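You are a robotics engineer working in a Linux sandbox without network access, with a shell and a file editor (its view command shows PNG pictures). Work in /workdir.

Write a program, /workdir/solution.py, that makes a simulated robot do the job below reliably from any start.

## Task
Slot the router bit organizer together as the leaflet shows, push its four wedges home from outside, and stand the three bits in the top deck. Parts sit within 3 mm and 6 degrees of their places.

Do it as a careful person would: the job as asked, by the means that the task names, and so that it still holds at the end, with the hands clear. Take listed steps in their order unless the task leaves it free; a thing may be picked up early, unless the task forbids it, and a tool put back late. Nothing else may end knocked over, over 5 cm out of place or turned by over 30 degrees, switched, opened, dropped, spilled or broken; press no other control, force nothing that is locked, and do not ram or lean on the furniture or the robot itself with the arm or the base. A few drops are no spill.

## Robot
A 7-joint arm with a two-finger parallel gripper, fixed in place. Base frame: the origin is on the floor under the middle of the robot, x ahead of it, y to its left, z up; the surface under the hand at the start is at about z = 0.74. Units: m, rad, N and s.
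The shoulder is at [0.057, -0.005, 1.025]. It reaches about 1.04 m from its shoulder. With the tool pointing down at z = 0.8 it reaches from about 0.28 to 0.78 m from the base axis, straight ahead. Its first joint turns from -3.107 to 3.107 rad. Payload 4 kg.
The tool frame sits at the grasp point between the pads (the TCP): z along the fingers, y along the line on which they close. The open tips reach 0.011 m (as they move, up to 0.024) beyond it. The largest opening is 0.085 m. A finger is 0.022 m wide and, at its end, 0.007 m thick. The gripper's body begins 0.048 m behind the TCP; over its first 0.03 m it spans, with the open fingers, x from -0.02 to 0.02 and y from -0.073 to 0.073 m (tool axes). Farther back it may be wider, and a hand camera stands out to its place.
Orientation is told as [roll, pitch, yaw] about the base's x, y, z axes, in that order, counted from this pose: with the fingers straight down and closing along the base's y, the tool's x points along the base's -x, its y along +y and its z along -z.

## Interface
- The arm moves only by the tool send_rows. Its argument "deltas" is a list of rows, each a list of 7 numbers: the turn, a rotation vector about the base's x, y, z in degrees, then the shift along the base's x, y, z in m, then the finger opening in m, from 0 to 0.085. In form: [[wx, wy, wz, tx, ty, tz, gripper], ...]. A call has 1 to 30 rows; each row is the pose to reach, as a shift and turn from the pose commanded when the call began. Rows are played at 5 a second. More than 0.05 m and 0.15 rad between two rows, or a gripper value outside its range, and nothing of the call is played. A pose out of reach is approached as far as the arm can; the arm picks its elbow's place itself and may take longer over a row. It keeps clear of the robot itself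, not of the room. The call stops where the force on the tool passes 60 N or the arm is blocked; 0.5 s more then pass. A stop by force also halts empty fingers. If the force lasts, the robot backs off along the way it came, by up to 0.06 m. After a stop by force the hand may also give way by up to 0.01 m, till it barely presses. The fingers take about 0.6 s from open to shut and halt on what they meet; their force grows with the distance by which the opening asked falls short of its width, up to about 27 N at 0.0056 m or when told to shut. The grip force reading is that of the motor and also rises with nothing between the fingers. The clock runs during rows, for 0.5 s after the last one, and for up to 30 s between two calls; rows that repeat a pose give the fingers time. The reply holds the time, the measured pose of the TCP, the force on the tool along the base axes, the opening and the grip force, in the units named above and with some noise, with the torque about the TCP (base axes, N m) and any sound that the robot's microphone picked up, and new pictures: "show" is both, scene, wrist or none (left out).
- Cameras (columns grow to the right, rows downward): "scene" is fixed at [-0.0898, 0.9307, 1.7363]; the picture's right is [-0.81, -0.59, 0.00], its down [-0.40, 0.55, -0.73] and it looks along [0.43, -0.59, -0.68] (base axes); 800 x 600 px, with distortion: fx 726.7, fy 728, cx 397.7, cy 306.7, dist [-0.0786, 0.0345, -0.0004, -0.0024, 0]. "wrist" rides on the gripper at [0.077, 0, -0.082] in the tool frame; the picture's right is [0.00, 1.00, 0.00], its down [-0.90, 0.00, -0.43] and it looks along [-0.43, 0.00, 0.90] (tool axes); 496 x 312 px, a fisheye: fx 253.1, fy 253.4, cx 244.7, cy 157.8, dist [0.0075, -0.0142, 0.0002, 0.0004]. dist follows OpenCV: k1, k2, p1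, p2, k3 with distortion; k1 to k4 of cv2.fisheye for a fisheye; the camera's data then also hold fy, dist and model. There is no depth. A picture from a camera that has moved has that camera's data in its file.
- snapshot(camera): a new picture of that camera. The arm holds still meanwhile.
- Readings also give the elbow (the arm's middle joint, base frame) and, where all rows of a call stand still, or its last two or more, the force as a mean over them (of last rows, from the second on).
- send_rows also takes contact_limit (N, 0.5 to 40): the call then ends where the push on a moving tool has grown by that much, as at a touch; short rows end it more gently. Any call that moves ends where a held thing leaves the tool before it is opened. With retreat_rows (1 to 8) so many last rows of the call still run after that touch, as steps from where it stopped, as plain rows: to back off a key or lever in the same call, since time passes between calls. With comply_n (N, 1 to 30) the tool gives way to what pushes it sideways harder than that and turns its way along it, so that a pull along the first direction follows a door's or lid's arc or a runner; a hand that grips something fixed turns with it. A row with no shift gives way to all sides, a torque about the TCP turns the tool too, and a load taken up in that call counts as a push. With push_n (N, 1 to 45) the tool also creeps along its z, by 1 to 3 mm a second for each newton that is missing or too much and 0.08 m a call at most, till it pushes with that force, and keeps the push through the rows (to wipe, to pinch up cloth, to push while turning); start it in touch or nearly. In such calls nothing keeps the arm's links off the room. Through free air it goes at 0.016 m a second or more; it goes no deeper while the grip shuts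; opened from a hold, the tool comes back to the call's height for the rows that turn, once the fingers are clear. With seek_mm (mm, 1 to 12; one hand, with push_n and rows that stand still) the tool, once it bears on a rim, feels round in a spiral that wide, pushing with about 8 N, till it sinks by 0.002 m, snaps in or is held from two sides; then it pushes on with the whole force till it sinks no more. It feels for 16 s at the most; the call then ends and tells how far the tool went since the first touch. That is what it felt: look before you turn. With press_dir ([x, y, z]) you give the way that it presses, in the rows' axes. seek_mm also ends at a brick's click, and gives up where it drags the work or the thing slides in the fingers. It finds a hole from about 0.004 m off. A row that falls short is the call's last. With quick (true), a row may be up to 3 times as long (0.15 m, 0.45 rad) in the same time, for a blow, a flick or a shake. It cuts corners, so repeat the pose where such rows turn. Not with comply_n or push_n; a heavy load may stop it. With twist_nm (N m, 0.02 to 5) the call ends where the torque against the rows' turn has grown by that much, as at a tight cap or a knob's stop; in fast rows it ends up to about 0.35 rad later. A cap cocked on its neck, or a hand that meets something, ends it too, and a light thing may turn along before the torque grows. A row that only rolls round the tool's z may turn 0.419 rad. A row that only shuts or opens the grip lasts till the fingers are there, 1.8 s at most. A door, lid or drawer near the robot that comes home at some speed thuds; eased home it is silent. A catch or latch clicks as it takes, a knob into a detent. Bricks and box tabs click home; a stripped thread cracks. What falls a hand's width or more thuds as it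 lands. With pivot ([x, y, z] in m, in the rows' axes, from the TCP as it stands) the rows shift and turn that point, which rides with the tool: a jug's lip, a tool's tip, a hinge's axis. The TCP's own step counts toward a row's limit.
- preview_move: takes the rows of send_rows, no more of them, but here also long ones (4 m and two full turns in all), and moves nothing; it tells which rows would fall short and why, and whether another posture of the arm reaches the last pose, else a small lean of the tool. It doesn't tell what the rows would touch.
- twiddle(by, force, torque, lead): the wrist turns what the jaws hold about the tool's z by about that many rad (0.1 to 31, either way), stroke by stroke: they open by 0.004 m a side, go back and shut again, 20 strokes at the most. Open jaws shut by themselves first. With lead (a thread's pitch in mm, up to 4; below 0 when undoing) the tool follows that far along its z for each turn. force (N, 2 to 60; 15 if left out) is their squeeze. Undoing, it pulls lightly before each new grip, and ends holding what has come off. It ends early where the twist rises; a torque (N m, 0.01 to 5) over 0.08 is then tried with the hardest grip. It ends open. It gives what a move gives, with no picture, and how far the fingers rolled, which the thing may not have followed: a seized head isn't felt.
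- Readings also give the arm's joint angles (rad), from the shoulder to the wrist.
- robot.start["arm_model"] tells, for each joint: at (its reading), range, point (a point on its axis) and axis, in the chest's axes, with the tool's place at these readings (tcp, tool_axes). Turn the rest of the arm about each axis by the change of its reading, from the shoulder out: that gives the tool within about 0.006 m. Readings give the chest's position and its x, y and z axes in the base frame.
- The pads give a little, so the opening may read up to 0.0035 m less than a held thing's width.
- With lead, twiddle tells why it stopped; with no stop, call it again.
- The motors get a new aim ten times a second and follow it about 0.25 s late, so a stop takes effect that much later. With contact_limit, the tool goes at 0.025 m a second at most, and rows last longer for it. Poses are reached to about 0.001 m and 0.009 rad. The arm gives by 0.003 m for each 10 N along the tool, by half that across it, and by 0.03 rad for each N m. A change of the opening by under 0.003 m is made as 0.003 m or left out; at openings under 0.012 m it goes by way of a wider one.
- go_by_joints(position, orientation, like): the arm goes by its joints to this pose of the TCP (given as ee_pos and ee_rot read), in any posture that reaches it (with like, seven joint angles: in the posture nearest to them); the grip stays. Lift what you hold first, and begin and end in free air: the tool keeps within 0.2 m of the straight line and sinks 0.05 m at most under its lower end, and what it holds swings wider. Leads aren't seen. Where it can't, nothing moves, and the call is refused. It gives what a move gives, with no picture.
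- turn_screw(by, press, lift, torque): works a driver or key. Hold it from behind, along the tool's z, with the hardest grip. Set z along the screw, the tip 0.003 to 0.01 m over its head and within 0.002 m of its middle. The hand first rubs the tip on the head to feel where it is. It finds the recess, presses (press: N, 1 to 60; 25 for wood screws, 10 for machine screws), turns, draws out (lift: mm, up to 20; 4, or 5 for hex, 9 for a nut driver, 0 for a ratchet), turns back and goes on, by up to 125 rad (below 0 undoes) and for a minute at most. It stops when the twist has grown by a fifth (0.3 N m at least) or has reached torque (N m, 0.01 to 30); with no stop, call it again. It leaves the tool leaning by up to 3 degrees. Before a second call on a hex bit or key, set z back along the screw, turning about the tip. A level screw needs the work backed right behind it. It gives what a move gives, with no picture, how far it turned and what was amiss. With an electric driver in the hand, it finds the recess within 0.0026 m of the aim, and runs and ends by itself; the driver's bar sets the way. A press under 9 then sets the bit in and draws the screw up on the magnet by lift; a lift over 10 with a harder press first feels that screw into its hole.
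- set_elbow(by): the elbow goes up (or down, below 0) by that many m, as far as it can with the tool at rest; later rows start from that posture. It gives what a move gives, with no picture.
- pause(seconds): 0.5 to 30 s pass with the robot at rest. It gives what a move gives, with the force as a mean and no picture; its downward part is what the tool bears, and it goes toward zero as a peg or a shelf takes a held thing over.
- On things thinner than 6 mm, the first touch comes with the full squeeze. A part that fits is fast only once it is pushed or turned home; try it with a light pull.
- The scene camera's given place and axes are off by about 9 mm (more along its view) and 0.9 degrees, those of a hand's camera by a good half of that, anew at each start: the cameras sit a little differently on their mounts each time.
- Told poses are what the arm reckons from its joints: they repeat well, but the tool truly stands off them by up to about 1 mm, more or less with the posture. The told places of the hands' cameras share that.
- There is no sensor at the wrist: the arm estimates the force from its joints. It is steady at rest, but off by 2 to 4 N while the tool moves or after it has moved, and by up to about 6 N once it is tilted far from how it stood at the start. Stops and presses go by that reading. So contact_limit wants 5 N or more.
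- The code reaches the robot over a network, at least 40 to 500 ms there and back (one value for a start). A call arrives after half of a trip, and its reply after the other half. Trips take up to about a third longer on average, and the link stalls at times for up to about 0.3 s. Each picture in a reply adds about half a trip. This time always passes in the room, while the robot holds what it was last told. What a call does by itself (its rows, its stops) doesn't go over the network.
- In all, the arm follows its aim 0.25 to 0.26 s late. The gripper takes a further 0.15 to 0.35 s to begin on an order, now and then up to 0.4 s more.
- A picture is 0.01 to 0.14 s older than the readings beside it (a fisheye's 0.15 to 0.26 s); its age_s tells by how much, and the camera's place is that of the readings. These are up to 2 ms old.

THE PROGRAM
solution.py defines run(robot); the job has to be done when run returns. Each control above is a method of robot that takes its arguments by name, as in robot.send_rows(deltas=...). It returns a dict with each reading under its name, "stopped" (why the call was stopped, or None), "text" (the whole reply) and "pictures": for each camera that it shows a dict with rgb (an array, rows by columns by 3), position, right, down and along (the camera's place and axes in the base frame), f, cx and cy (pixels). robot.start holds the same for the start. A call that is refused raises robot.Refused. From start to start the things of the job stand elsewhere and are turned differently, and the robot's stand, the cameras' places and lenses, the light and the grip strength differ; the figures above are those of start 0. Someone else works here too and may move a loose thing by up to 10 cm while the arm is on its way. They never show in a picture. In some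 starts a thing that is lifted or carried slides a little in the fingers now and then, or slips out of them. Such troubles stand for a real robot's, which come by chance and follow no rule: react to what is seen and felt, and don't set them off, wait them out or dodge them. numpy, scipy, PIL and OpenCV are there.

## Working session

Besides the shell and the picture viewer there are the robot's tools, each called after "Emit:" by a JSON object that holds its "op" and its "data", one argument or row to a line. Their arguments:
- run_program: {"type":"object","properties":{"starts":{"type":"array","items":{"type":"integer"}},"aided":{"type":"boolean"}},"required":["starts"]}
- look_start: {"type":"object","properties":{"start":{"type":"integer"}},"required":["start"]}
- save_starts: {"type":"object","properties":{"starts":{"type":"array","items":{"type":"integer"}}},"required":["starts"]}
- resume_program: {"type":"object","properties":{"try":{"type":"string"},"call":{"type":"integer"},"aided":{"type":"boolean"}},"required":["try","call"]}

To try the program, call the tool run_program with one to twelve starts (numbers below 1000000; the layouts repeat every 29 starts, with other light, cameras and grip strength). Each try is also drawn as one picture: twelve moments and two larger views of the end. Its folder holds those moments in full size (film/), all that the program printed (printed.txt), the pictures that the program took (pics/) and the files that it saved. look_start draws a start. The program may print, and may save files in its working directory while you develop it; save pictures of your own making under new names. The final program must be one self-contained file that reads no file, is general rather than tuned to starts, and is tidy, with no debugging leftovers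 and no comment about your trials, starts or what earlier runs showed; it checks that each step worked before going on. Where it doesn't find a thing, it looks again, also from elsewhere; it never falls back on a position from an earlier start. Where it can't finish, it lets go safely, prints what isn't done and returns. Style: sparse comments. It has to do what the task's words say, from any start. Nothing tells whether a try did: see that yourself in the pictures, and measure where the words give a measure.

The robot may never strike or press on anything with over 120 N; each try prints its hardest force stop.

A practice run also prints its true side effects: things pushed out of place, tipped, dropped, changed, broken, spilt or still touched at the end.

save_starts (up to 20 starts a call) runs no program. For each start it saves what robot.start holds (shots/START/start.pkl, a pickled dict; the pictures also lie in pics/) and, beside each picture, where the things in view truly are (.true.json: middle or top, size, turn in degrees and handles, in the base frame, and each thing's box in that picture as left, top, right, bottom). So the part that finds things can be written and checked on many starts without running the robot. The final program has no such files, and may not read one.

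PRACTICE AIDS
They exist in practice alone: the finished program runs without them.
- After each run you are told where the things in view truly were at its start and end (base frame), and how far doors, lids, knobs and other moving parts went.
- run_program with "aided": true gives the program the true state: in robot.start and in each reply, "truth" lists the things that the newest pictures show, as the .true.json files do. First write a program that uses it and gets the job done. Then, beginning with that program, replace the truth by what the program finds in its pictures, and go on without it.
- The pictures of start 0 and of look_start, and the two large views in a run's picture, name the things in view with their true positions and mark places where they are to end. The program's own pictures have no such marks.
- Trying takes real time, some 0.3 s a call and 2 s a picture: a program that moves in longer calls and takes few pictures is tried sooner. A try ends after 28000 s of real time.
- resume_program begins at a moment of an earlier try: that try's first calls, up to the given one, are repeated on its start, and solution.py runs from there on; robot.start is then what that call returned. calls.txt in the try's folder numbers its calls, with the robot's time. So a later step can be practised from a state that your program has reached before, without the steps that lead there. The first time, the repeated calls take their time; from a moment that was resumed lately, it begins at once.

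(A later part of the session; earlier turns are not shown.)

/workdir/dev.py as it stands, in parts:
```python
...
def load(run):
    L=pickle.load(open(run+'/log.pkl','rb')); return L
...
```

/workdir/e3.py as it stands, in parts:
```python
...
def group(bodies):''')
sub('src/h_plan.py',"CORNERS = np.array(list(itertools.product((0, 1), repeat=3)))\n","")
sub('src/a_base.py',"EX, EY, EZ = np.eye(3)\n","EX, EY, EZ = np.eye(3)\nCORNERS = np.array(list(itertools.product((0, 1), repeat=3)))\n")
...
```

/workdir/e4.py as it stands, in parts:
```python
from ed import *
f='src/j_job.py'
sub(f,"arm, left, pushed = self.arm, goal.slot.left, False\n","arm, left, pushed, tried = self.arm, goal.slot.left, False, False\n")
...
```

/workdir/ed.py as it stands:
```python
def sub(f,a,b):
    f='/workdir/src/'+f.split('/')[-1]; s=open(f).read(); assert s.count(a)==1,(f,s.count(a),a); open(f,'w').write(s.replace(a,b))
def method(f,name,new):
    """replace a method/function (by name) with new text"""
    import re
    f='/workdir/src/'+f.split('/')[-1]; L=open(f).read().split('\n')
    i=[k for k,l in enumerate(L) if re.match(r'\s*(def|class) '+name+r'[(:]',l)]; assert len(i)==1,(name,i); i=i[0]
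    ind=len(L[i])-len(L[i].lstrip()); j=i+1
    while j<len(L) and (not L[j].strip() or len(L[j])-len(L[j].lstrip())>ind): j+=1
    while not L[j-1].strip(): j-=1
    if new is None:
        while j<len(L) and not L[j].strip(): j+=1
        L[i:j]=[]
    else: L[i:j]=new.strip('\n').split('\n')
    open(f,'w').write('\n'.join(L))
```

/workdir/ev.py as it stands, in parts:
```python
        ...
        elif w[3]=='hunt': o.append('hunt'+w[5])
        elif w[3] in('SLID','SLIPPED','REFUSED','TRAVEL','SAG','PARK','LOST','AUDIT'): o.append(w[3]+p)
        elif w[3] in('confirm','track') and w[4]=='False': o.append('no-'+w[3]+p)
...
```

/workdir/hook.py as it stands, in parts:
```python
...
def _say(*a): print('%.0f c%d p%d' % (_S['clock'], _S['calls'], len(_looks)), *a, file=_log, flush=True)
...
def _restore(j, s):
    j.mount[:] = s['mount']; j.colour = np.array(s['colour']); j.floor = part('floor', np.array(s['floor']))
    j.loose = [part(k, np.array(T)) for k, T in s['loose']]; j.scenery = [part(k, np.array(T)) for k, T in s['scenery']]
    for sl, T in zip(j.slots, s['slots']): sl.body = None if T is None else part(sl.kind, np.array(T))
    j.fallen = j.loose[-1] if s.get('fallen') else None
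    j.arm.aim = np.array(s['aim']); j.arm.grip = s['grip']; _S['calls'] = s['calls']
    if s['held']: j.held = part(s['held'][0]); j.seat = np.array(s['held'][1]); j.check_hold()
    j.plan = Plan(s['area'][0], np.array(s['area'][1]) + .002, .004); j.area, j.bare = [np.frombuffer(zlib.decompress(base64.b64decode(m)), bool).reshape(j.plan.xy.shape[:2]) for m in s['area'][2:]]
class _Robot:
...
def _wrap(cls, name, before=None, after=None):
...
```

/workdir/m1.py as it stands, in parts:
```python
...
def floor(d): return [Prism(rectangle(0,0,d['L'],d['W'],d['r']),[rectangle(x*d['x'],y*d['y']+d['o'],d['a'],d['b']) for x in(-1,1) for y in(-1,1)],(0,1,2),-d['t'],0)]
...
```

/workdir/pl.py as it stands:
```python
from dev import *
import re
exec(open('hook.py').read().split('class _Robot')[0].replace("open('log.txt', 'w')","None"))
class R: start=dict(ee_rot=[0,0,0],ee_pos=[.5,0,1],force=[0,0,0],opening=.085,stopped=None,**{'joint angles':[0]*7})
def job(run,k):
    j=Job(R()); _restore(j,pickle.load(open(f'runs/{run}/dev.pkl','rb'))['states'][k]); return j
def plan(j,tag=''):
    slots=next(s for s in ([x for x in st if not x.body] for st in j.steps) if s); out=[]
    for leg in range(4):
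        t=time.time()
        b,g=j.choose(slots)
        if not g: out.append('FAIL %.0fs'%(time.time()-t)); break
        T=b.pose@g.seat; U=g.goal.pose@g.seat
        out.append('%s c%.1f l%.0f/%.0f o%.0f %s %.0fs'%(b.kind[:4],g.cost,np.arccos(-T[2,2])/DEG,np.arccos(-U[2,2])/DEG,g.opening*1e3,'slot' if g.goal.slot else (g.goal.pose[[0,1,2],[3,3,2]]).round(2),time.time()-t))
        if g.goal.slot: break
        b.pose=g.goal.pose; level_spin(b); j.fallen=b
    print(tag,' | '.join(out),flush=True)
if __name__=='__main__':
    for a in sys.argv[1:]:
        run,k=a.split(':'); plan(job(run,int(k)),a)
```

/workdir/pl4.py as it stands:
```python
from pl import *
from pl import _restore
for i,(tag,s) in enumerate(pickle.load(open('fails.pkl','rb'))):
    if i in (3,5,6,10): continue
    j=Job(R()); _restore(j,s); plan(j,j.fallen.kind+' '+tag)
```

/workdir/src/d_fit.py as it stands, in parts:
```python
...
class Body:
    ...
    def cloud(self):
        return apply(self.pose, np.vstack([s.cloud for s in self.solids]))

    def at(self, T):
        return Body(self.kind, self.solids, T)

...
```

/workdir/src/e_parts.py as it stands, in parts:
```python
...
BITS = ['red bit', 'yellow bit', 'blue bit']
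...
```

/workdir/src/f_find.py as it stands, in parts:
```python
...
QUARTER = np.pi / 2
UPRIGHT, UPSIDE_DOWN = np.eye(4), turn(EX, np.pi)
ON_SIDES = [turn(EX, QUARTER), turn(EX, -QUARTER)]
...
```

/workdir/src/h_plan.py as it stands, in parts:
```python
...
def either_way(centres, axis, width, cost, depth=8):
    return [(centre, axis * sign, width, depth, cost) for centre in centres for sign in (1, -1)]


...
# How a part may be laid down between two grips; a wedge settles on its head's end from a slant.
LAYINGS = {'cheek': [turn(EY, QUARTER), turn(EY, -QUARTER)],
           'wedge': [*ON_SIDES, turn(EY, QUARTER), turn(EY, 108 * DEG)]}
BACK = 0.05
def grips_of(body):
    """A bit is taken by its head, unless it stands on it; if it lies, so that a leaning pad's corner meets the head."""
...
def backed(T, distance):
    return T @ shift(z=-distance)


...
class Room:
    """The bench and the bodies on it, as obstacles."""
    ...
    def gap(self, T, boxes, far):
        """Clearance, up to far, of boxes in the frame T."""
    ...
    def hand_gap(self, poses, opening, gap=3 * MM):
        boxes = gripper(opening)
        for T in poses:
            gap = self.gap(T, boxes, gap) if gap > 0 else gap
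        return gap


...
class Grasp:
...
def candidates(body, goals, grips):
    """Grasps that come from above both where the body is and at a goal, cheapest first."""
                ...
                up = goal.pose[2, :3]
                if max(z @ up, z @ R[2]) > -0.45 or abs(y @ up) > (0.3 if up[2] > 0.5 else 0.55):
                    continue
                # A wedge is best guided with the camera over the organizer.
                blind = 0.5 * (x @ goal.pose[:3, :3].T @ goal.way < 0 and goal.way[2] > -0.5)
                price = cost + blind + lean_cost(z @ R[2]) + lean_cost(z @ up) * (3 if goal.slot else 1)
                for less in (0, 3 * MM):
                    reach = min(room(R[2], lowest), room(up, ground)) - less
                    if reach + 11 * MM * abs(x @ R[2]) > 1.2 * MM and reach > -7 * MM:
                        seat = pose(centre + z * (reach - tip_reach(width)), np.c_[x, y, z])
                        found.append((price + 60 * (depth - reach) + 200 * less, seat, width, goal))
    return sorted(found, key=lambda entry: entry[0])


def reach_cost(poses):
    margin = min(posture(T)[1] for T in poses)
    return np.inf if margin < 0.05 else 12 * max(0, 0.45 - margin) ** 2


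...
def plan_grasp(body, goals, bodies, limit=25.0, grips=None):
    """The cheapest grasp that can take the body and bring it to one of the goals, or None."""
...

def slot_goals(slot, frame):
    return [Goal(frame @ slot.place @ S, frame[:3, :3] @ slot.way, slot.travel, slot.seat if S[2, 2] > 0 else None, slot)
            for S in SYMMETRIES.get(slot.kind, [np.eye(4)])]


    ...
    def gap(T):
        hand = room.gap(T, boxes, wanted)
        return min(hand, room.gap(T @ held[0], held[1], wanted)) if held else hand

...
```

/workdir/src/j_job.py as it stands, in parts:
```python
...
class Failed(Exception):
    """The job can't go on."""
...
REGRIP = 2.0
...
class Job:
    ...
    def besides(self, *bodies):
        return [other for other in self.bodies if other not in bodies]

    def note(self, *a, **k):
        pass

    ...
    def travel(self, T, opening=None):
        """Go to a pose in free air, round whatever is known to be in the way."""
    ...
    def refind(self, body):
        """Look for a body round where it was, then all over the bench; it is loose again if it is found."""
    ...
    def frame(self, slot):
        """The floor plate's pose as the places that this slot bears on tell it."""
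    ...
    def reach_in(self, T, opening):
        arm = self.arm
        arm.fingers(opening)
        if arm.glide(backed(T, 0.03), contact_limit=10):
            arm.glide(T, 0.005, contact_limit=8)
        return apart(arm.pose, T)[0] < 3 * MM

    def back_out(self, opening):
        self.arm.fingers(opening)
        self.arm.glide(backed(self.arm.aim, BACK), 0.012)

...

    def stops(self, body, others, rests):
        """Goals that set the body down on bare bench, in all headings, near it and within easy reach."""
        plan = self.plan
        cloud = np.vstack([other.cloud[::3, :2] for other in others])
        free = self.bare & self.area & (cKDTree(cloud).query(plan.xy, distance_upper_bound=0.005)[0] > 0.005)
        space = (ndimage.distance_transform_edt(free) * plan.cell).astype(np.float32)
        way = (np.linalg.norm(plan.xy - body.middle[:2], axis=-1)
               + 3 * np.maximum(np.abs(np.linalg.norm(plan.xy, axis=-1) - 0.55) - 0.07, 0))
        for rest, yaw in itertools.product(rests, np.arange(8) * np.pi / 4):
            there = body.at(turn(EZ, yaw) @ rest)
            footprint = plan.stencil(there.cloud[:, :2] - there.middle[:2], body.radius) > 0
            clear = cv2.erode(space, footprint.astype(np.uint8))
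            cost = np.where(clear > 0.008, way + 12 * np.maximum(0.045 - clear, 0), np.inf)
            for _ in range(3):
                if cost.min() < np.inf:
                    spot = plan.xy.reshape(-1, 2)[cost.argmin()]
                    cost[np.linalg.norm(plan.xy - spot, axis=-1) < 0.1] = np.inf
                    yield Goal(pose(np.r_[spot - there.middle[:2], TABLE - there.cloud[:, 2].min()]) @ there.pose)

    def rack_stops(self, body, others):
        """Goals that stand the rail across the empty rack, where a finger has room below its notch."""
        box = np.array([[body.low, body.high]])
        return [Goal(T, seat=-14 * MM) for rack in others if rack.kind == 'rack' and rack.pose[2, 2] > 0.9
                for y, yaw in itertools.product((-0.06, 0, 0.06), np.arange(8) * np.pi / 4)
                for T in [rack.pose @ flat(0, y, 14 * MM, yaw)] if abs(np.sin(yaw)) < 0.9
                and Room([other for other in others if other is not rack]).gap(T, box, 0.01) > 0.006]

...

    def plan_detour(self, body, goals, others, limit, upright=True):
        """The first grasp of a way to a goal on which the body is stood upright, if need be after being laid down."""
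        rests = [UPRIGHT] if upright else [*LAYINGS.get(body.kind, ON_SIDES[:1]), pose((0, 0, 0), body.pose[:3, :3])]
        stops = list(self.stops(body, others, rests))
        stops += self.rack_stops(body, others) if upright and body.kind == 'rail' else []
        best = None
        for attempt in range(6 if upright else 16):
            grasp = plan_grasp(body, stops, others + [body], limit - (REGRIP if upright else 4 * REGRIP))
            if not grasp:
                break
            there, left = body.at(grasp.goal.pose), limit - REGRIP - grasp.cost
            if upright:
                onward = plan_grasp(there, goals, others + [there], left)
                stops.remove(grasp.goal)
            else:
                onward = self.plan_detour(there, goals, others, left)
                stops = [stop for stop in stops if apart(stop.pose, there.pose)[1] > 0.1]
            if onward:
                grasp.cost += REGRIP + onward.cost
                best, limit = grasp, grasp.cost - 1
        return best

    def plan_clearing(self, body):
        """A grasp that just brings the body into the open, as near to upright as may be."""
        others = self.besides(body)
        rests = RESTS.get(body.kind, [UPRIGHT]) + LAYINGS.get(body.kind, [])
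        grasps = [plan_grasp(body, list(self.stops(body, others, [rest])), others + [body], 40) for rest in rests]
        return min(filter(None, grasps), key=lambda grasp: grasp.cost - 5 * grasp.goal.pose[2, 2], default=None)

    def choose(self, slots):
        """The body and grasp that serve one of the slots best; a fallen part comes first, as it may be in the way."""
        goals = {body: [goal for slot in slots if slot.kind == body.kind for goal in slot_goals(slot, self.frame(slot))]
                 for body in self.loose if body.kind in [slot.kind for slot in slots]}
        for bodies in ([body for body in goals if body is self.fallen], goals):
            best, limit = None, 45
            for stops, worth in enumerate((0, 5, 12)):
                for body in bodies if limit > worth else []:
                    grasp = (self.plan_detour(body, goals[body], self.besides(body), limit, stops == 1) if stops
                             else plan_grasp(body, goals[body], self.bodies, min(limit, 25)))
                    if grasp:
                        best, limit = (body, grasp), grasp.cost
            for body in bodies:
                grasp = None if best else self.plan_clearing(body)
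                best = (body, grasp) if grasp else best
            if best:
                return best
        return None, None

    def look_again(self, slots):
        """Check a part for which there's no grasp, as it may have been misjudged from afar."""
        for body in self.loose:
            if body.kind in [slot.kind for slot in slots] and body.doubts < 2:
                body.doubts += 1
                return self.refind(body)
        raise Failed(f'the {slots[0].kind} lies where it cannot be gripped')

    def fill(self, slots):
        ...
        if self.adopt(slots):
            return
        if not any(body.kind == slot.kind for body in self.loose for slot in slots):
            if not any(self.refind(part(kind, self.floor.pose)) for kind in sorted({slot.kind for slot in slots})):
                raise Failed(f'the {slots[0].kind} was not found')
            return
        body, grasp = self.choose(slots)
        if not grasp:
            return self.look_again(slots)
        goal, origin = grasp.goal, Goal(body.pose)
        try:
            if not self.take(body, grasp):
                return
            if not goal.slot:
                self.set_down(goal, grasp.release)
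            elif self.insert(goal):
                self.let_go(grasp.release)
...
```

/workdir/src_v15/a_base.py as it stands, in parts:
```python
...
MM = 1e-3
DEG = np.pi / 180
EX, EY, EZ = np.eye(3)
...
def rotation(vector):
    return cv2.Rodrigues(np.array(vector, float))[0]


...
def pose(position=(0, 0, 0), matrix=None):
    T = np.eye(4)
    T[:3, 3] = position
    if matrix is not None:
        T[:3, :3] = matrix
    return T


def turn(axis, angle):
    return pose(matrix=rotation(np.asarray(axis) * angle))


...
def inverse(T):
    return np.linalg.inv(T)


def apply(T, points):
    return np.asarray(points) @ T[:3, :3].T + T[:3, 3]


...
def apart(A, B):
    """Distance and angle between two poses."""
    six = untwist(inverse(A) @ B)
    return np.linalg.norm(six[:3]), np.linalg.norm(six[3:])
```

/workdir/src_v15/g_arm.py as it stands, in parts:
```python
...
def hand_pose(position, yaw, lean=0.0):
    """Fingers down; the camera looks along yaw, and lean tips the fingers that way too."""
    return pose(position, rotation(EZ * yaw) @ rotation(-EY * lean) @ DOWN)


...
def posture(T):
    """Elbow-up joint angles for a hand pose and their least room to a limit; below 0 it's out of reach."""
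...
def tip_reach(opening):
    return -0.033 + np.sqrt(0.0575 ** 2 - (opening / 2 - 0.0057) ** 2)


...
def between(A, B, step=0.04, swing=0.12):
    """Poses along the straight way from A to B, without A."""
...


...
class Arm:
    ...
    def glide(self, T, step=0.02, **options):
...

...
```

```bash
cd /workdir && python - <<'EOF'
from ed import *
method('src/j_job.py','plan_clearing',None)
method('src/j_job.py','plan_detour','''
    def plan_way(self, body, goals, others, limit, halts):
        """The first grasp of a way to a goal on which the body is set down so many times, or None.

        It is stood upright at the last halt and laid down at the one before; an earlier one only moves it.
        """
        if not halts:
            return plan_grasp(body, goals, others + [body], min(limit, 25))
        best = None
        for rest in ([UPRIGHT], LAYINGS.get(body.kind, ON_SIDES[:1]), [pose((0, 0, 0), body.pose[:3, :3])])[halts - 1]:
            stops = list(self.stops(body, others, rest))
            stops += self.rack_stops(body, others) if halts == 1 and body.kind == 'rail' else []
            for attempt in range(8):
                grasp = plan_grasp(body, stops, others + [body], limit - REGRIP * halts ** 2)
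                if not grasp:
                    break
                there = body.at(grasp.goal.pose)
                onward = self.plan_way(there, goals, others, limit - REGRIP - grasp.cost, halts - 1)
                stops = [stop for stop in stops if apart(stop.pose, there.pose)[1] > 0.1
                         or halts == 1 and stop is not grasp.goal]
                if onward:
                    grasp.cost += REGRIP + onward.cost
                    best, limit = grasp, grasp.cost - halts ** 2
        return best
''')
method('src/j_job.py','choose','''
    def choose(self, slots):
        """The body and grasp that serve one of the slots best; a fallen part comes first, as it may be in the way."""
        goals = {body: [goal for slot in slots if slot.kind == body.kind for goal in slot_goals(slot, self.frame(slot))]
                 for body in self.loose if body.kind in [slot.kind for slot in slots]}
        for bodies in ([body for body in goals if body is self.fallen], goals):
            best, limit = None, 70
            for halts, worth in enumerate((0, 5, 12, 69)):
                for body in bodies:
                    grasp = limit > worth and self.plan_way(body, goals[body], self.besides(body), limit, halts)
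                    if grasp:
                        best, limit = (body, grasp), grasp.cost
            if best:
                return best
        return None, None
''')
sub('j_job.py','''    def stops(self, body, others, rests):''','''    def stops(self, body, others, rest):''')
sub('j_job.py','''        for rest, yaw in itertools.product(rests, np.arange(8) * np.pi / 4):
''','''        for yaw in np.arange(8) * np.pi / 4:
''')
sub('h_plan.py',"LAYINGS = {'cheek': [turn(EY, QUARTER), turn(EY, -QUARTER)],","LAYINGS = {'cheek': [turn(EY, QUARTER), turn(EY, -QUARTER)], 'rail': ON_SIDES,")
EOF
sed -i 's/for leg in range(4)/for leg in range(5)/' pl.py
(python pl4.py > o1.txt 2>&1 & python pl.py 017_start36:7 017_start44:20 015_start15:5 015_start17:34 015_start23:24 015_start19:18 > o2.txt 2>&1; wait); sleep 45; cat o1.txt o2.txt
```

```text
blue bit start10:23 r1 R0.74 FAIL 7s
rail start25:5 r2 R0.52 rail c30.9 l45/45 o37 [0.03 0.5  0.  ] 3s | rail c16.6 l30/60 o23 [0.08 0.61 1.  ] 5s | rail c0.0 l1/0 o30 slot 0s
wedge start12:19 r4 R0.68 FAIL 3s
wedge start23:18 r5 R0.59 wedg c31.0 l1/1 o30 [-0.12  0.62 -0.87] 8s | wedg c28.9 l59/42 o30 [-0.03  0.52 -0.31] 1s | wedg c13.0 l11/8 o30 [0.01 0.63 0.  ] 5s | wedg c10.3 l38/52 o30 [-0.02  0.62  1.  ] 0s | wedg c0.1 l0/0 o30 slot 0s
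blue bit start21:26 r1 R0.53 blue c17.0 l0/0 o64 [0.53 0.29 0.  ] 6s | blue c9.5 l38/52 o34 [0.55 0.27 1.  ] 1s | blue c0.2 l0/0 o34 slot 0s
wedge start14:30 r5 R0.74 wedg c27.2 l1/1 o30 [ 0.55  0.31 -0.87] 7s | wedg c25.1 l44/57 o30 [ 0.64  0.07 -0.31] 2s | wedg c12.9 l11/8 o30 [0.55 0.14 0.  ] 5s | wedg c10.2 l38/52 o30 [0.55 0.31 1.  ] 0s | wedg c0.0 l0/0 o30 slot 0s
wedge start17:21 r5 R0.65 FAIL 2s
rail start22:4 r2 R0.69 rail c32.4 l0/0 o30 [ 0.11  0.44 -1.  ] 23s | rail c30.3 l45/45 o37 [ 0.66 -0.02  0.  ] 4s | rail c15.3 l38/52 o23 [0.11 0.57 1.  ] 5s | rail c0.0 l0/0 o30 slot 0s
017_start36:7 FAIL 3s
017_start44:20 wedg c27.3 l14/14 o30 [ 0.71 -0.08 -0.88] 2s | wedg c24.6 l59/42 o30 [ 0.57  0.03 -0.31] 1s | wedg c12.8 l11/8 o30 [0.57 0.03 0.  ] 3s | wedg c10.0 l45/45 o30 [ 0.61 -0.03  1.  ] 0s | wedg c0.0 l0/0 o30 slot 0s
015_start15:5 rail c15.2 l35/52 o23 [0.23 0.55 1.  ] 4s | rail c0.1 l0/0 o30 slot 0s
015_start17:34 yell c19.2 l26/27 o23 [ 0.66 -0.05  0.  ] 4s | yell c9.3 l45/45 o37 [0.65 0.08 1.  ] 1s | yell c0.2 l0/0 o37 slot 1s
015_start23:24 yell c17.5 l17/18 o23 [0.47 0.19 0.  ] 5s | yell c9.9 l30/60 o37 [0.58 0.02 1.  ] 1s | yell c0.2 l0/0 o37 slot 0s
015_start19:18 wedg c21.2 l53/38 o30 [0.62 0.21 0.  ] 4s | wedg c11.4 l30/60 o30 [0.62 0.22 1.  ] 0s | wedg c0.6 l0/0 o30 slot 0s
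```

```bash
cd /workdir && cat > t5.py <<'EOF'
from pl import *
from pl3 import top
j=job('017_start36',7); b=[b for b in j.loose if b.kind=='rail'][0]
print((apply(inverse(j.floor.pose),apply(b.pose,np.array([b.low,b.high])))*1e3).round(), b.cloud[:,2].min())
for rest in ON_SIDES+[UPRIGHT]:
  st=list(j.stops(b,j.besides(b),rest))[:1]; C=candidates(b,st,grips_of(b)); out=[]
  for price,seat,w,g in C:
    T=b.pose@seat; poses=[backed(T,d) for d in (0,.012,.027,.05)]
    gaps=[(Room([o]).hand_gap(poses,w+.0044),o.kind) for o in j.bodies if np.linalg.norm(o.middle-b.middle)<.25]
    out.append((round(min(gaps)[0]*1e3,1),min(gaps)[1],round(price,1),(seat[:3,3]*1e3).round().tolist(),round(np.arccos(-T[2,2])/DEG),round(posture(T)[1],2)))
  print(len(C)); [print(o) for o in sorted(out,key=lambda o:-o[0])[:6]]
EOF
python t5.py | sed 's/np.float64//g'
```

```text
[[-72.  74.  -2.]
 [128. 111.  -1.]] 0.7404121052492599
0
58
((0.0), 'cheek', (5.7), [91.0, -22.0, 6.0], 13, (0.88))
((0.0), 'cheek', (5.7), [91.0, -22.0, 6.0], 13, (0.88))
((0.0), 'cheek', (5.7), [-91.0, -22.0, 6.0], 13, (0.42))
((0.0), 'cheek', (5.7), [-91.0, -22.0, 6.0], 13, (0.42))
((0.0), 'cheek', (5.8), [-91.0, -23.0, 9.0], 6, (0.51))
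((0.0), 'cheek', (5.8), [-91.0, -23.0, 9.0], 6, (0.51))
4
((0.0), 'rail', (9.8), [-91.0, -15.0, 29.0], 39, (0.45))
((0.0), 'rail', (9.8), [-91.0, -15.0, 29.0], 39, (0.45))
((0.0), 'rail', (9.8), [91.0, -15.0, 29.0], 39, (-0.94))
((0.0), 'rail', (9.8), [91.0, -15.0, 29.0], 39, (-0.94))
```

```bash
cd /workdir && cat > t5.py <<'EOF'
from pl import *
j=job('017_start36',7); b=[b for b in j.loose if b.kind=='rail'][0]
r=[o for o in j.scenery if o.kind=='rack'][0]; print((apply(inverse(j.floor.pose)@r.pose,np.array([r.low,r.high]))*1e3).round())
st=list(j.stops(b,j.besides(b),ON_SIDES[1]))[:1]; C=candidates(b,st,either_way([(x, 0, 17.5) for x in (-93,93)], EZ, 35, 4)[::2]); out=[]
for price,seat,w,g in C[::2]:
    T=b.pose@seat; poses=[backed(T,d) for d in (0,.012,.027,.05)]
    print(round(price,1),(seat[:3,3]*1e3).round().tolist(),round(np.arccos(-T[2,2])/DEG),[(o.kind,round(float(Room([o]).hand_gap(poses,w+.0044))*1e3,1)) for o in j.bodies if np.linalg.norm(o.middle-b.middle)<.2])
EOF
python t5.py | sed 's/np.float64//g' | head -20
```

```text
[[-90. 220. -14.]
 [ 92. 112.   0.]]
```

```bash
cd /workdir && python - <<'EOF'
from ed import *
sub('h_plan.py','''                    if reach + 11 * MM * abs(x @ R[2]) > 1.2 * MM and reach > -7 * MM:
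                        seat = pose(centre + z * (reach - tip_reach(width)), np.c_[x, y, z])
                        found.append((price + 60 * (depth - reach) + 200 * less, seat, width, goal))
''','''                    lack = max(0, 1.2 * MM - reach - 11 * MM * abs(x @ R[2]))
                    if lack <= (0 if goal.slot or body.kind in BITS else 3 * MM) and reach > -7 * MM:
                        seat = pose(centre + z * (reach - tip_reach(width)), np.c_[x, y, z])
                        found.append((price + 60 * (depth - reach) + 200 * less + 2000 * lack, seat, width, goal))
''')
EOF
python pl.py 017_start36:7
```

```text
017_start36:7 rail c24.3 l22/8 o53 [0.48 0.23 0.  ] 5s | rail c15.3 l38/52 o23 [0.11 0.57 1.  ] 5s | rail c0.0 l0/0 o30 slot 0s
```

```bash
cd /workdir && cat build.py && cat > inject.py <<'EOF'
_I = dict(rng=None, armed=False, left=5, p=0.3)
def _arm_drop(j, *a, **k):
    if _I['rng'] is None: _I['rng'] = np.random.default_rng(int(j.robot.start['pictures']['scene']['rgb'].sum()))
    _I['armed'] = bool(j.held) and _I['left'] > 0 and _I['rng'].random() < _I['p']
_wrap(Job, 'travel', _arm_drop)
_plain = _Robot.__getattr__
def _faulty(self, n):
    f = _plain(self, n)
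    def g(**k):
        if n == 'send_rows' and _I['armed']:
            _I['armed'] = False; _I['left'] -= 1
            rows = k['deltas']; cut = int(_I['rng'].integers(0, max(1, len(rows) - 3)))
            rows = rows[:cut] + [r[:6] + [0.06] for r in rows[cut:cut + 4]]
            _say('  INJECT', cut, len(k['deltas']))
            r = dict(f(deltas=rows)); r['stopped'] = 'the held thing left the tool'
            return r
        return f(**k)
    return g
_Robot.__getattr__ = _faulty
EOF
sed -i "s/'SLID','SLIPPED'/'INJECT','SHOVE','SLID','SLIPPED'/" ev.py
python - <<'EOF'
from ed import *
sub('h_plan.py','''def slot_goals(slot, frame):''','''def plan_shove(body, bodies):
    """Two hand poses between which the shut fingers push the body into the open, or None."""
    others = [other for other in bodies if other is not body]
    room, rest = Room(bodies), Room(others)
    cloud, middle, box = body.cloud, body.middle, np.array([[body.low + 2 * MM, body.high - 2 * MM]])
    tall = np.vstack(rest.clouds)
    tall = cKDTree(tall[tall[:, 2] > cloud[:, 2].min() + 4 * MM, :2])
    moves = []
    for angle in np.arange(24) * np.pi / 12:
        way = rotation(EZ * angle) @ EX
        for length in np.arange(1, 14) * 0.01:
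            if rest.gap(pose(way * length + 2 * MM * EZ) @ body.pose, box, MM) <= 0:
                break
            end = (middle + way * length)[:2]
            remote = max(abs(np.linalg.norm(end) - 0.55) - 0.1, 0)
            moves += [(0.2 * length + remote - min(tall.query(end)[0], 0.09), angle, length)] * (length > 0.035)
    for _, angle, length in sorted(moves)[:60]:
        way = rotation(EZ * angle) @ EX
        behind = middle + way * (((cloud - middle) @ way).min() - 0.018)
        for lean, side, spin in itertools.product((0, 18 * DEG, 32 * DEG), *[np.arange(4) * QUARTER] * 2):
            R = rotation(rotation(EZ * (angle + side)) @ EX * lean) @ hand_pose(behind, angle + spin + QUARTER)[:3, :3]
            tip = np.r_[behind[:2], cloud[:, 2].min() + 2.5 * MM + 11 * MM * np.sin(lean)]
            start = backed(pose(tip, R), tip_reach(0))
            end = pose(way * (length + 0.008)) @ start
            down, across, up = (between(A, B, 0.015) for A, B in
                                ((backed(start, BACK), start), (start, end), (end, backed(end, BACK))))
            if (reach_cost([down[0], start, end, up[-1]]) < 2 and room.hand_gap(down, 0) > 1.5 * MM
                    and rest.hand_gap(across + up, 0) > 1.5 * MM):
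                return start, end
    return None


def slot_goals(slot, frame):''')
method('src/j_job.py','look_again','''
    def free_up(self, slots):
        """Look again at a part for which there's no grasp; if it still has none, push it into the open."""
        for body in self.loose:
            if body.kind in [slot.kind for slot in slots] and body.doubts < 6:
                body.doubts += 1
                shove = body.doubts > 1 and plan_shove(body, self.bodies)
                if shove and self.travel(backed(shove[0], BACK), 0):
                    self.note('SHOVE')
                    if self.reach_in(shove[0], 0):
                        self.arm.glide(shove[1], 0.005, contact_limit=8)
                    self.back_out(0)
                return self.refind(body)
        raise Failed(f'the {slots[0].kind} lies where it cannot be gripped')
''')
sub('j_job.py',"self.look_again(slots)","self.free_up(slots)")
EOF
cat > t6.py <<'EOF'
from pl import *
from pl import _restore
for i,(tag,s) in enumerate(pickle.load(open('fails.pkl','rb'))):
    if i in (3,5,6,10): continue
    j=Job(R()); _restore(j,s); t=time.time(); b=j.fallen; r=plan_shove(b,j.bodies)
    print(b.kind,tag,r and (((r[1]-r[0])[:2,3]*1e3).round(),round(np.arccos(-r[0][2,2])/DEG)),'%.0fs'%(time.time()-t))
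    if r and i in (0,2,9): b.pose=pose((r[1]-r[0])[:3,3]*.9)@b.pose; plan(j)
EOF
python t6.py
```

```text
import glob,sys
s=''.join(open(f).read() for f in sorted(glob.glob('/workdir/src/[a-y]_*.py')))
for f in sys.argv[1:]: s+='\n\n'+open(f).read()
open('/workdir/solution.py','w').write(s)Traceback (most recent call last):
  File "/workdir/t6.py", line 5, in <module>
    j=Job(R()); _restore(j,s); t=time.time(); b=j.fallen; r=plan_shove(b,j.bodies)
                                                            ~~~~~~~~~~^^^^^^^^^^^^
  File "/workdir/src/h_plan.py", line 213, in plan_shove
    moves += [(0.2 * length + remote - min(tall.query(end)[0], 0.09), angle, length)] * (length > 0.035)
             ~~~~~~~~~~~~~~~~~~~~~~~~~~~~~~~~~~~~~~~~~~~~~~~~~~~~~~~~~~~~~~~~~~~~~~~~~^~~~~~~~~~~~~~~~~~
TypeError: can't multiply sequence by non-int of type 'numpy.bool'
```

```bash
cd /workdir && python - <<'EOF'
from ed import *
sub('h_plan.py','''            moves += [(0.2 * length + remote - min(tall.query(end)[0], 0.09), angle, length)] * (length > 0.035)
''','''            if length > 0.035:
                moves.append((0.2 * length + remote - min(tall.query(end)[0], 0.09), angle, length))
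''')
EOF
python t6.py
```

```text
blue bit start10:23 r1 R0.74 (array([-34.,  34.]), 32) 1s
 blue c18.1 l11/11 o34 [0.54 0.32 0.  ] 9s | blue c11.6 l0/0 o34 [0.54 0.33 0.  ] 6s | blue c9.4 l45/45 o34 [0.52 0.35 1.  ] 1s | blue c0.2 l0/0 o34 slot 1s
rail start25:5 r2 R0.52 (array([34., 34.]), 18) 1s
wedge start12:19 r4 R0.68 None 2s
wedge start23:18 r5 R0.59 None 0s
blue bit start21:26 r1 R0.53 (array([34., 34.]), 0) 1s
wedge start14:30 r5 R0.74 None 0s
wedge start17:21 r5 R0.65 None 0s
rail start22:4 r2 R0.69 (array([-24., -42.]), 0) 0s
```

```bash
cd /workdir && python - <<'EOF'
from ed import *
sub('h_plan.py','''    cloud, middle, box = body.cloud, body.middle, np.array([[body.low + 2 * MM, body.high - 2 * MM]])
    tall = np.vstack(rest.clouds)
    tall = cKDTree(tall[tall[:, 2] > cloud[:, 2].min() + 4 * MM, :2])
    moves = []
    for angle in np.arange(24) * np.pi / 12:
        way = rotation(EZ * angle) @ EX
        for length in np.arange(1, 14) * 0.01:
            if rest.gap(pose(way * length + 2 * MM * EZ) @ body.pose, box, MM) <= 0:
                break
            end = (middle + way * length)[:2]
            remote = max(abs(np.linalg.norm(end) - 0.55) - 0.1, 0)
            if length > 0.035:
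                moves.append((0.2 * length + remote - min(tall.query(end)[0], 0.09), angle, length))
''','''    cloud, middle, things = body.cloud, body.middle, np.vstack(rest.clouds)
    things = things[things[:, 2] > cloud[:, 2].min() + 4 * MM]
    solid, plan = cKDTree(things), cKDTree(things[:, :2])
    spare, moves = min(solid.query(cloud)[0].min() - MM, 3 * MM), []
    for angle in np.arange(24) * np.pi / 12:
        way = rotation(EZ * angle) @ EX
        for length in np.arange(1, 14) * 0.01:
            if solid.query(cloud + way * length, distance_upper_bound=0.01)[0].min() < spare:
                break
            end = (middle + way * length)[:2]
            remote = max(abs(np.linalg.norm(end) - 0.55) - 0.1, 0)
            if length > 0.035:
                moves.append((0.2 * length + remote - min(plan.query(end)[0], 0.09), angle, length))
''')
EOF
python t6.py && python build.py hook.py inject.py
```

```text
blue bit start10:23 r1 R0.74 (array([-34.,  34.]), 32) 1s
 blue c18.1 l11/11 o34 [0.54 0.32 0.  ] 9s | blue c11.6 l0/0 o34 [0.54 0.33 0.  ] 6s | blue c9.4 l45/45 o34 [0.52 0.35 1.  ] 1s | blue c0.2 l0/0 o34 slot 0s
rail start25:5 r2 R0.52 (array([34., 34.]), 18) 1s
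wedge start12:19 r4 R0.68 None 1s
wedge start23:18 r5 R0.59 (array([ 75., -20.]), 0) 0s
blue bit start21:26 r1 R0.53 None 1s
wedge start14:30 r5 R0.74 (array([  36., -133.]), 18) 0s
wedge start17:21 r5 R0.65 (array([-98., -98.]), 0) 0s
 wedg c29.0 l44/57 o30 [ 0.07  0.56 -0.31] 2s | wedg c12.8 l11/8 o30 [0.08 0.56 0.  ] 4s | wedg c10.0 l45/45 o30 [0.07 0.56 1.  ] 0s | wedg c0.0 l0/0 o30 slot 0s
rail start22:4 r2 R0.69 (array([-34., -34.]), 0) 0s
```

Emit:
{"op": "run_program", "data": {
  "starts": [58,59,60,61,62,63,64,65],
  "aided": true
}}

```text
start 58: the program ran to its end; ended at 1200 s after 572 calls; force stops 0; side effects: none; picture: runs/018_start58/film.png
truly, at the start (base frame, m): organizer floor middle [0.528, 0.263, 0.748], turned 9.0 degrees; stepped cheek middle [0.541, 0.395, 0.798], turned -90.0 degrees; stepped cheek middle [0.541, 0.455, 0.798], turned -90.0 degrees; notched rail middle [0.5, 0.547, 0.758], turned -32.0 degrees; drilled deck middle [0.41, -0.22, 0.746], turned -90.0 degrees; locking wedge middle [0.653, 0.003, 0.751], turned -178.0 degrees; locking wedge middle [0.586, -0.276, 0.75], turned 43.0 degrees; drilled deck middle [0.49, -0.161, 0.746], turned -81.0 degrees; locking wedge middle [0.678, 0.124, 0.75], turned -113.0 degrees; locking wedge middle [0.575, -0.138, 0.75], turned 117.0 degrees; red router bit middle [0.668, -0.323, 0.762], turned 22.0 degrees; yellow router bit middle [0.813, -0.158, 0.765], turned 155.0 degrees; blue router bit middle [0.423, -0.024, 0.766], turned -157.0 degrees
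truly, at the end (base frame, m): organizer floor middle [0.528, 0.262, 0.748], turned 10.0 degrees; stepped cheek middle [0.454, 0.246, 0.798], turned 10.0 degrees; stepped cheek middle [0.602, 0.271, 0.798], turned 9.0 degrees; notched rail middle [0.536, 0.21, 0.772], turned -171.0 degrees; drilled deck middle [0.523, 0.293, 0.83], turned 10.0 degrees; locking wedge middle [0.446, 0.28, 0.846], turned -171.0 degrees; locking wedge middle [0.609, 0.247, 0.812], turned 10.0 degrees; drilled deck middle [0.532, 0.234, 0.796], turned 10.0 degrees; locking wedge middle [0.599, 0.305, 0.846], turned 10.0 degrees; locking wedge middle [0.456, 0.221, 0.812], turned -170.0 degrees; red router bit middle [0.482, 0.286, 0.83], turned 92.0 degrees; yellow router bit middle [0.523, 0.293, 0.833], turned -151.0 degrees; blue router bit middle [0.564, 0.299, 0.834], turned -118.0 degrees; leaflet middle [0.831, 0.168, 0.873], turned -86.0 degrees
The organizer is built and the bits stand in it.

start 59: the program ran to its end; ended at 1180 s after 631 calls; force stops 0; side effects: none; picture: runs/018_start59/film.png
truly, at the start (base frame, m): organizer floor middle [0.328, 0.417, 0.748], turned -46.0 degrees; stepped cheek middle [0.174, 0.591, 0.798], turned -45.0 degrees; stepped cheek middle [0.132, 0.634, 0.798], turned -45.0 degrees; notched rail middle [0.01, 0.719, 0.758], turned -14.0 degrees; drilled deck middle [0.447, 0.107, 0.746], turned -33.0 degrees; locking wedge middle [0.451, 0.474, 0.751], turned 153.0 degrees; locking wedge middle [0.568, 0.23, 0.75], turned -52.0 degrees; drilled deck middle [0.559, 0.147, 0.746], turned -45.0 degrees; locking wedge middle [0.537, 0.351, 0.75], turned 44.0 degrees; locking wedge middle [0.418, 0.298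, 0.752], turned 160.0 degrees; red router bit middle [0.632, 0.233, 0.762], turned 59.0 degrees; yellow router bit middle [0.515, 0.296, 0.765], turned -56.0 degrees; blue router bit middle [0.69, 0.135, 0.766], turned 35.0 degrees; leaflet middle [0.626, 0.54, 0.873], turned -38.0 degrees
truly, at the end (base frame, m): organizer floor middle [0.327, 0.417, 0.748], turned -46.0 degrees; stepped cheek middle [0.273, 0.468, 0.798], turned -46.0 degrees; stepped cheek middle [0.377, 0.36, 0.798], turned -46.0 degrees; notched rail middle [0.289, 0.38, 0.772], turned -46.0 degrees; drilled deck middle [0.35, 0.438, 0.83], turned -46.0 degrees; locking wedge middle [0.253, 0.454, 0.812], turned 134.0 degrees; locking wedge middle [0.403, 0.382, 0.846], turned -47.0 degrees; drilled deck middle [0.307, 0.397, 0.796], turned -46.0 degrees; locking wedge middle [0.361, 0.341, 0.812], turned -46.0 degrees; locking wedge middle [0.296, 0.493, 0.846], turned 134.0 degrees; red router bit middle [0.322, 0.468, 0.83], turned 103.0 degrees; yellow router bit middle [0.35, 0.437, 0.833], turned -27.0 degrees; blue router bit middle [0.379, 0.407, 0.834], turned 80.0 degrees; leaflet middle [0.626, 0.54, 0.873], turned -38.0 degrees
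The organizer is built and the bits stand in it.

start 60: the program ran to its end; ended at 1479 s after 623 calls; force stops 0; side effects: none; picture: runs/018_start60/film.png
truly, at the start (base frame, m): organizer floor middle [0.46, 0.159, 0.748], turned -94.0 degrees; stepped cheek middle [0.491, 0.345, 0.798], turned -90.0 degrees; stepped cheek middle [0.491, 0.405, 0.798], turned -90.0 degrees; notched rail middle [0.418, 0.517, 0.758], turned 52.0 degrees; drilled deck middle [0.321, -0.304, 0.746], turned -82.0 degrees; locking wedge middle [0.592, -0.02, 0.752], turned 87.0 degrees; locking wedge middle [0.416, -0.056, 0.752], turned 132.0 degrees; drilled deck middle [0.437, -0.247, 0.746], turned -84.0 degrees; locking wedge middle [0.542, -0.005, 0.752], turned 97.0 degrees; locking wedge middle [0.377, 0.004, 0.751], turned 178.0 degrees; red router bit middle [0.554, -0.317, 0.762], turned 12.0 degrees; yellow router bit middle [0.5, -0.054, 0.767], turned -1.0 degrees; blue router bit middle [0.376, -0.108, 0.766], turned -27.0 degrees; leaflet middle [0.744, 0.226, 0.873], turned -93.0 degrees
truly, at the end (base frame, m): organizer floor middle [0.46, 0.159, 0.748], turned -93.0 degrees; stepped cheek middle [0.461, 0.234, 0.799], turned -93.0 degrees; stepped cheek middle [0.452, 0.084, 0.799], turned -93.0 degrees; notched rail middle [0.408, 0.162, 0.772], turned 87.0 degrees; drilled deck middle [0.491, 0.157, 0.83], turned -93.0 degrees; locking wedge middle [0.437, 0.239, 0.812], turned 87.0 degrees; locking wedge middle [0.507, 0.418, 0.757], turned -91.0 degrees; drilled deck middle [0.433, 0.161, 0.796], turned -93.0 degrees; locking wedge middle [0.428, 0.083, 0.812], turned -93.0 degrees; locking wedge middle [0.487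, 0.08, 0.846], turned -93.0 degrees; red router bit middle [0.554, -0.317, 0.762], turned 12.0 degrees; yellow router bit middle [0.5, -0.054, 0.767], turned -1.0 degrees; blue router bit middle [0.376, -0.108, 0.766], turned -27.0 degrees
Stopped: the top wedge of the left cheek would not go in.
Not done: top wedge of the left cheek, red bit, yellow bit, blue bit

start 61: the program ran to its end; ended at 1119 s after 549 calls; force stops 0; side effects: none; picture: runs/018_start61/film.png
truly, at the start (base frame, m): organizer floor middle [0.506, 0.112, 0.748], turned -166.0 degrees; stepped cheek middle [0.441, 0.295, 0.798], turned -90.0 degrees; stepped cheek middle [0.441, 0.355, 0.798], turned -90.0 degrees; notched rail middle [0.471, 0.509, 0.758], turned 148.0 degrees; drilled deck middle [0.311, -0.181, 0.746], turned 98.0 degrees; locking wedge middle [0.482, -0.162, 0.75], turned -32.0 degrees; locking wedge middle [0.635, -0.276, 0.75], turned 23.0 degrees; drilled deck middle [0.39, -0.25, 0.746], turned -91.0 degrees; locking wedge middle [0.463, -0.101, 0.752], turned 65.0 degrees; locking wedge middle [0.465, -0.336, 0.75], turned -49.0 degrees; red router bit middle [0.416, -0.081, 0.764], turned 27.0 degrees; yellow router bit middle [0.611, -0.02, 0.765], turned -75.0 degrees; blue router bit middle [0.654, -0.316, 0.766], turned -100.0 degrees; leaflet middle [0.786, 0.02, 0.873], turned -96.0 degrees
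truly, at the end (base frame, m): organizer floor middle [0.505, 0.113, 0.748], turned -166.0 degrees; stepped cheek middle [0.577, 0.134, 0.799], turned -166.0 degrees; stepped cheek middle [0.432, 0.099, 0.799], turned -166.0 degrees; notched rail middle [0.493, 0.164, 0.772], turned -166.0 degrees; drilled deck middle [0.513, 0.083, 0.83], turned -166.0 degrees; locking wedge middle [0.309, 0.532, 0.746], turned -136.0 degrees; locking wedge middle [0.635, -0.276, 0.75], turned 23.0 degrees; drilled deck middle [0.499, 0.14, 0.796], turned 14.0 degrees; locking wedge middle [0.423, 0.121, 0.812], turned -166.0 degrees; locking wedge middle [0.574, 0.159, 0.812], turned 14.0 degrees; red router bit middle [0.416, -0.081, 0.764], turned 27.0 degrees; yellow router bit middle [0.611, -0.02, 0.765], turned -75.0 degrees; blue router bit middle [0.654, -0.316, 0.766], turned -100.0 degrees
Stopped: the top wedge of the left cheek would not go in.
Not done: top wedge of the left cheek, top wedge of the right cheek, red bit, yellow bit, blue bit

start 62: the program ran to its end; ended at 1314 s after 643 calls; force stops 0; side effects: none; picture: runs/018_start62/film.png
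truly, at the start (base frame, m): organizer floor middle [0.252, 0.462, 0.748], turned -96.0 degrees; stepped cheek middle [0.139, 0.627, 0.798], turned -45.0 degrees; stepped cheek middle [0.097, 0.669, 0.798], turned -45.0 degrees; notched rail middle [0.005, 0.767, 0.758], turned -28.0 degrees; drilled deck middle [0.419, 0.129, 0.746], turned -49.0 degrees; locking wedge middle [0.277, 0.237, 0.75], turned -44.0 degrees; locking wedge middle [0.41, 0.28, 0.75], turned -81.0 degrees; drilled deck middle [0.507, 0.16, 0.746], turned -47.0 degrees; locking wedge middle [0.468, 0.394, 0.752], turned 23.0 degrees; locking wedge middle [0.492, 0.323, 0.75], turned 162.0 degrees; red router bit middle [0.614, 0.244, 0.762], turned 63.0 degrees; yellow router bit middle [0.608, 0.452, 0.765], turned 176.0 degrees; blue router bit middle [0.317, 0.279, 0.766], turned 173.0 degrees
truly, at the end (base frame, m): organizer floor middle [0.252, 0.462, 0.748], turned -96.0 degrees; stepped cheek middle [0.241, 0.388, 0.798], turned -96.0 degrees; stepped cheek middle [0.256, 0.537, 0.798], turned -96.0 degrees; notched rail middle [0.2, 0.468, 0.772], turned 84.0 degrees; drilled deck middle [0.283, 0.459, 0.83], turned -96.0 degrees; locking wedge middle [0.29, 0.536, 0.846], turned 84.0 degrees; locking wedge middle [0.275, 0.381, 0.846], turned -96.0 degrees; drilled deck middle [0.224, 0.465, 0.796], turned 84.0 degrees; locking wedge middle [0.232, 0.542, 0.812], turned 84.0 degrees; locking wedge middle [0.216, 0.388, 0.812], turned -96.0 degrees; red router bit middle [0.288, 0.5, 0.83], turned 101.0 degrees; yellow router bit middle [0.283, 0.459, 0.833], turned -161.0 degrees; blue router bit middle [0.279, 0.416, 0.834], turned 42.0 degrees; leaflet middle [0.426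, 0.733, 0.873], turned -45.0 degrees
The organizer is built and the bits stand in it.

start 63: the program ran to its end; ended at 1285 s after 646 calls; force stops 0; side effects: none; picture: runs/018_start63/film.png
truly, at the start (base frame, m): organizer floor middle [0.501, 0.042, 0.748], turned -101.0 degrees; stepped cheek middle [0.441, 0.345, 0.798], turned -90.0 degrees; stepped cheek middle [0.441, 0.405, 0.798], turned -90.0 degrees; notched rail middle [0.51, 0.491, 0.758], turned -177.0 degrees; drilled deck middle [0.312, -0.108, 0.746], turned -82.0 degrees; locking wedge middle [0.517, -0.326, 0.75], turned -104.0 degrees; locking wedge middle [0.521, -0.138, 0.75], turned 69.0 degrees; drilled deck middle [0.39, -0.2, 0.746], turned -91.0 degrees; locking wedge middle [0.589, -0.362, 0.75], turned 0.0 degrees; locking wedge middle [0.29, -0.272, 0.75], turned 130.0 degrees; red router bit middle [0.646, -0.33, 0.762], turned -133.0 degrees; yellow router bit middle [0.47, -0.151, 0.765], turned 72.0 degrees; blue router bit middle [0.458, -0.275, 0.766], turned 142.0 degrees; leaflet middle [0.751, 0.033, 0.873], turned -95.0 degrees
truly, at the end (base frame, m): organizer floor middle [0.502, 0.041, 0.748], turned -101.0 degrees; stepped cheek middle [0.513, 0.115, 0.798], turned -101.0 degrees; stepped cheek middle [0.485, -0.033, 0.798], turned -101.0 degrees; notched rail middle [0.451, 0.051, 0.772], turned 79.0 degrees; drilled deck middle [0.533, 0.035, 0.83], turned -101.0 degrees; locking wedge middle [0.46, -0.03, 0.812], turned -101.0 degrees; locking wedge middle [0.548, 0.111, 0.846], turned 78.0 degrees; drilled deck middle [0.475, 0.046, 0.796], turned -101.0 degrees; locking wedge middle [0.49, 0.122, 0.812], turned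 79.0 degrees; locking wedge middle [0.519, -0.041, 0.846], turned -101.0 degrees; red router bit middle [0.541, 0.075, 0.83], turned -99.0 degrees; yellow router bit middle [0.534, 0.034, 0.833], turned 91.0 degrees; blue router bit middle [0.526, -0.006, 0.834], turned 176.0 degrees; leaflet middle [0.752, 0.033, 0.873], turned -95.0 degrees
The organizer is built and the bits stand in it.

start 64: the program ran to its end; ended at 870 s after 478 calls; force stops 0; side effects: bits deck0 was dropped, not set down; bits deck1 was dropped, not set down; picture: runs/018_start64/film.png
truly, at the start (base frame, m): organizer floor middle [0.289, 0.418, 0.748], turned 173.0 degrees; stepped cheek middle [0.174, 0.521, 0.798], turned -45.0 degrees; stepped cheek middle [0.132, 0.563, 0.798], turned -45.0 degrees; notched rail middle [0.061, 0.681, 0.758], turned -103.0 degrees; drilled deck middle [0.382, 0.096, 0.746], turned -50.0 degrees; locking wedge middle [0.399, 0.23, 0.752], turned 6.0 degrees; locking wedge middle [0.425, 0.287, 0.752], turned -13.0 degrees; drilled deck middle [0.682, 0.015, 0.746], turned -25.0 degrees; locking wedge middle [0.727, 0.286, 0.75], turned 131.0 degrees; locking wedge middle [0.467, 0.18, 0.75], turned 86.0 degrees; red router bit middle [0.762, 0.345, 0.762], turned 144.0 degrees; yellow router bit middle [0.556, 0.253, 0.765], turned 73.0 degrees; blue router bit middle [0.578, 0.339, 0.766], turned -130.0 degrees; leaflet middle [0.459, 0.625, 0.873], turned -40.0 degrees
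truly, at the end (base frame, m): organizer floor middle [0.289, 0.417, 0.748], turned 172.0 degrees; stepped cheek middle [0.214, 0.424, 0.798], turned -8.0 degrees; stepped cheek middle [0.363, 0.403, 0.798], turned -8.0 degrees; notched rail middle [0.282, 0.365, 0.772], turned -8.0 degrees; drilled deck middle [0.294, 0.448, 0.83], turned -8.0 degrees; locking wedge middle [0.37, 0.437, 0.846], turned -8.0 degrees; locking wedge middle [0.217, 0.458, 0.846], turned 172.0 degrees; drilled deck middle [0.285, 0.389, 0.796], turned -8.0 degrees; locking wedge middle [0.362, 0.379, 0.812], turned -8.0 degrees; locking wedge middle [0.208, 0.4, 0.812], turned 172.0 degrees; red router bit middle [0.253, 0.454, 0.83], turned 136.0 degrees; yellow router bit middle [0.294, 0.448, 0.833], turned 110.0 degrees; blue router bit middle [0.336, 0.443, 0.834], turned -108.0 degrees; leaflet middle [0.459, 0.625, 0.873], turned -40.0 degrees
The organizer is built and the bits stand in it.

start 65: the program ran to its end; ended at 833 s after 457 calls; force stops 0; side effects: none; picture: runs/018_start65/film.png
truly, at the start (base frame, m): organizer floor middle [0.271, 0.497, 0.748], turned -135.0 degrees; stepped cheek middle [0.174, 0.591, 0.798], turned -45.0 degrees; stepped cheek middle [0.132, 0.634, 0.798], turned -45.0 degrees; notched rail middle [0.05, 0.687, 0.758], turned -96.0 degrees; drilled deck middle [0.521, 0.094, 0.746], turned 144.0 degrees; locking wedge middle [0.445, 0.42, 0.752], turned -45.0 degrees; locking wedge middle [0.78, 0.26, 0.75], turned -75.0 degrees; drilled deck middle [0.612, 0.183, 0.746], turned -65.0 degrees; locking wedge middle [0.412, 0.245, 0.751], turned 38.0 degrees; locking wedge middle [0.55, 0.465, 0.75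], turned -26.0 degrees; red router bit middle [0.391, 0.374, 0.764], turned 30.0 degrees; yellow router bit middle [0.422, 0.34, 0.767], turned -134.0 degrees; blue router bit middle [0.304, 0.352, 0.768], turned 153.0 degrees
truly, at the end (base frame, m): organizer floor middle [0.272, 0.496, 0.748], turned -135.0 degrees; stepped cheek middle [0.221, 0.442, 0.798], turned 44.0 degrees; stepped cheek middle [0.328, 0.547, 0.798], turned 45.0 degrees; notched rail middle [0.309, 0.459, 0.772], turned -136.0 degrees; drilled deck middle [0.292, 0.477, 0.796], turned -135.0 degrees; locking wedge middle [0.236, 0.423, 0.812], turned -136.0 degrees; locking wedge middle [0.305, 0.573, 0.846], turned 45.0 degrees; drilled deck middle [0.25, 0.519, 0.83], turned 45.0 degrees; locking wedge middle [0.347, 0.531, 0.812], turned 45.0 degrees; locking wedge middle [0.195, 0.464, 0.846], turned -135.0 degrees; red router bit middle [0.22, 0.49, 0.83], turned 59.0 degrees; yellow router bit middle [0.25, 0.518, 0.833], turned -104.0 degrees; blue router bit middle [0.279, 0.548, 0.834], turned -179.0 degrees; leaflet middle [0.633, 0.598, 0.873], turned -38.0 degrees
The organizer is built and the bits stand in it.
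```

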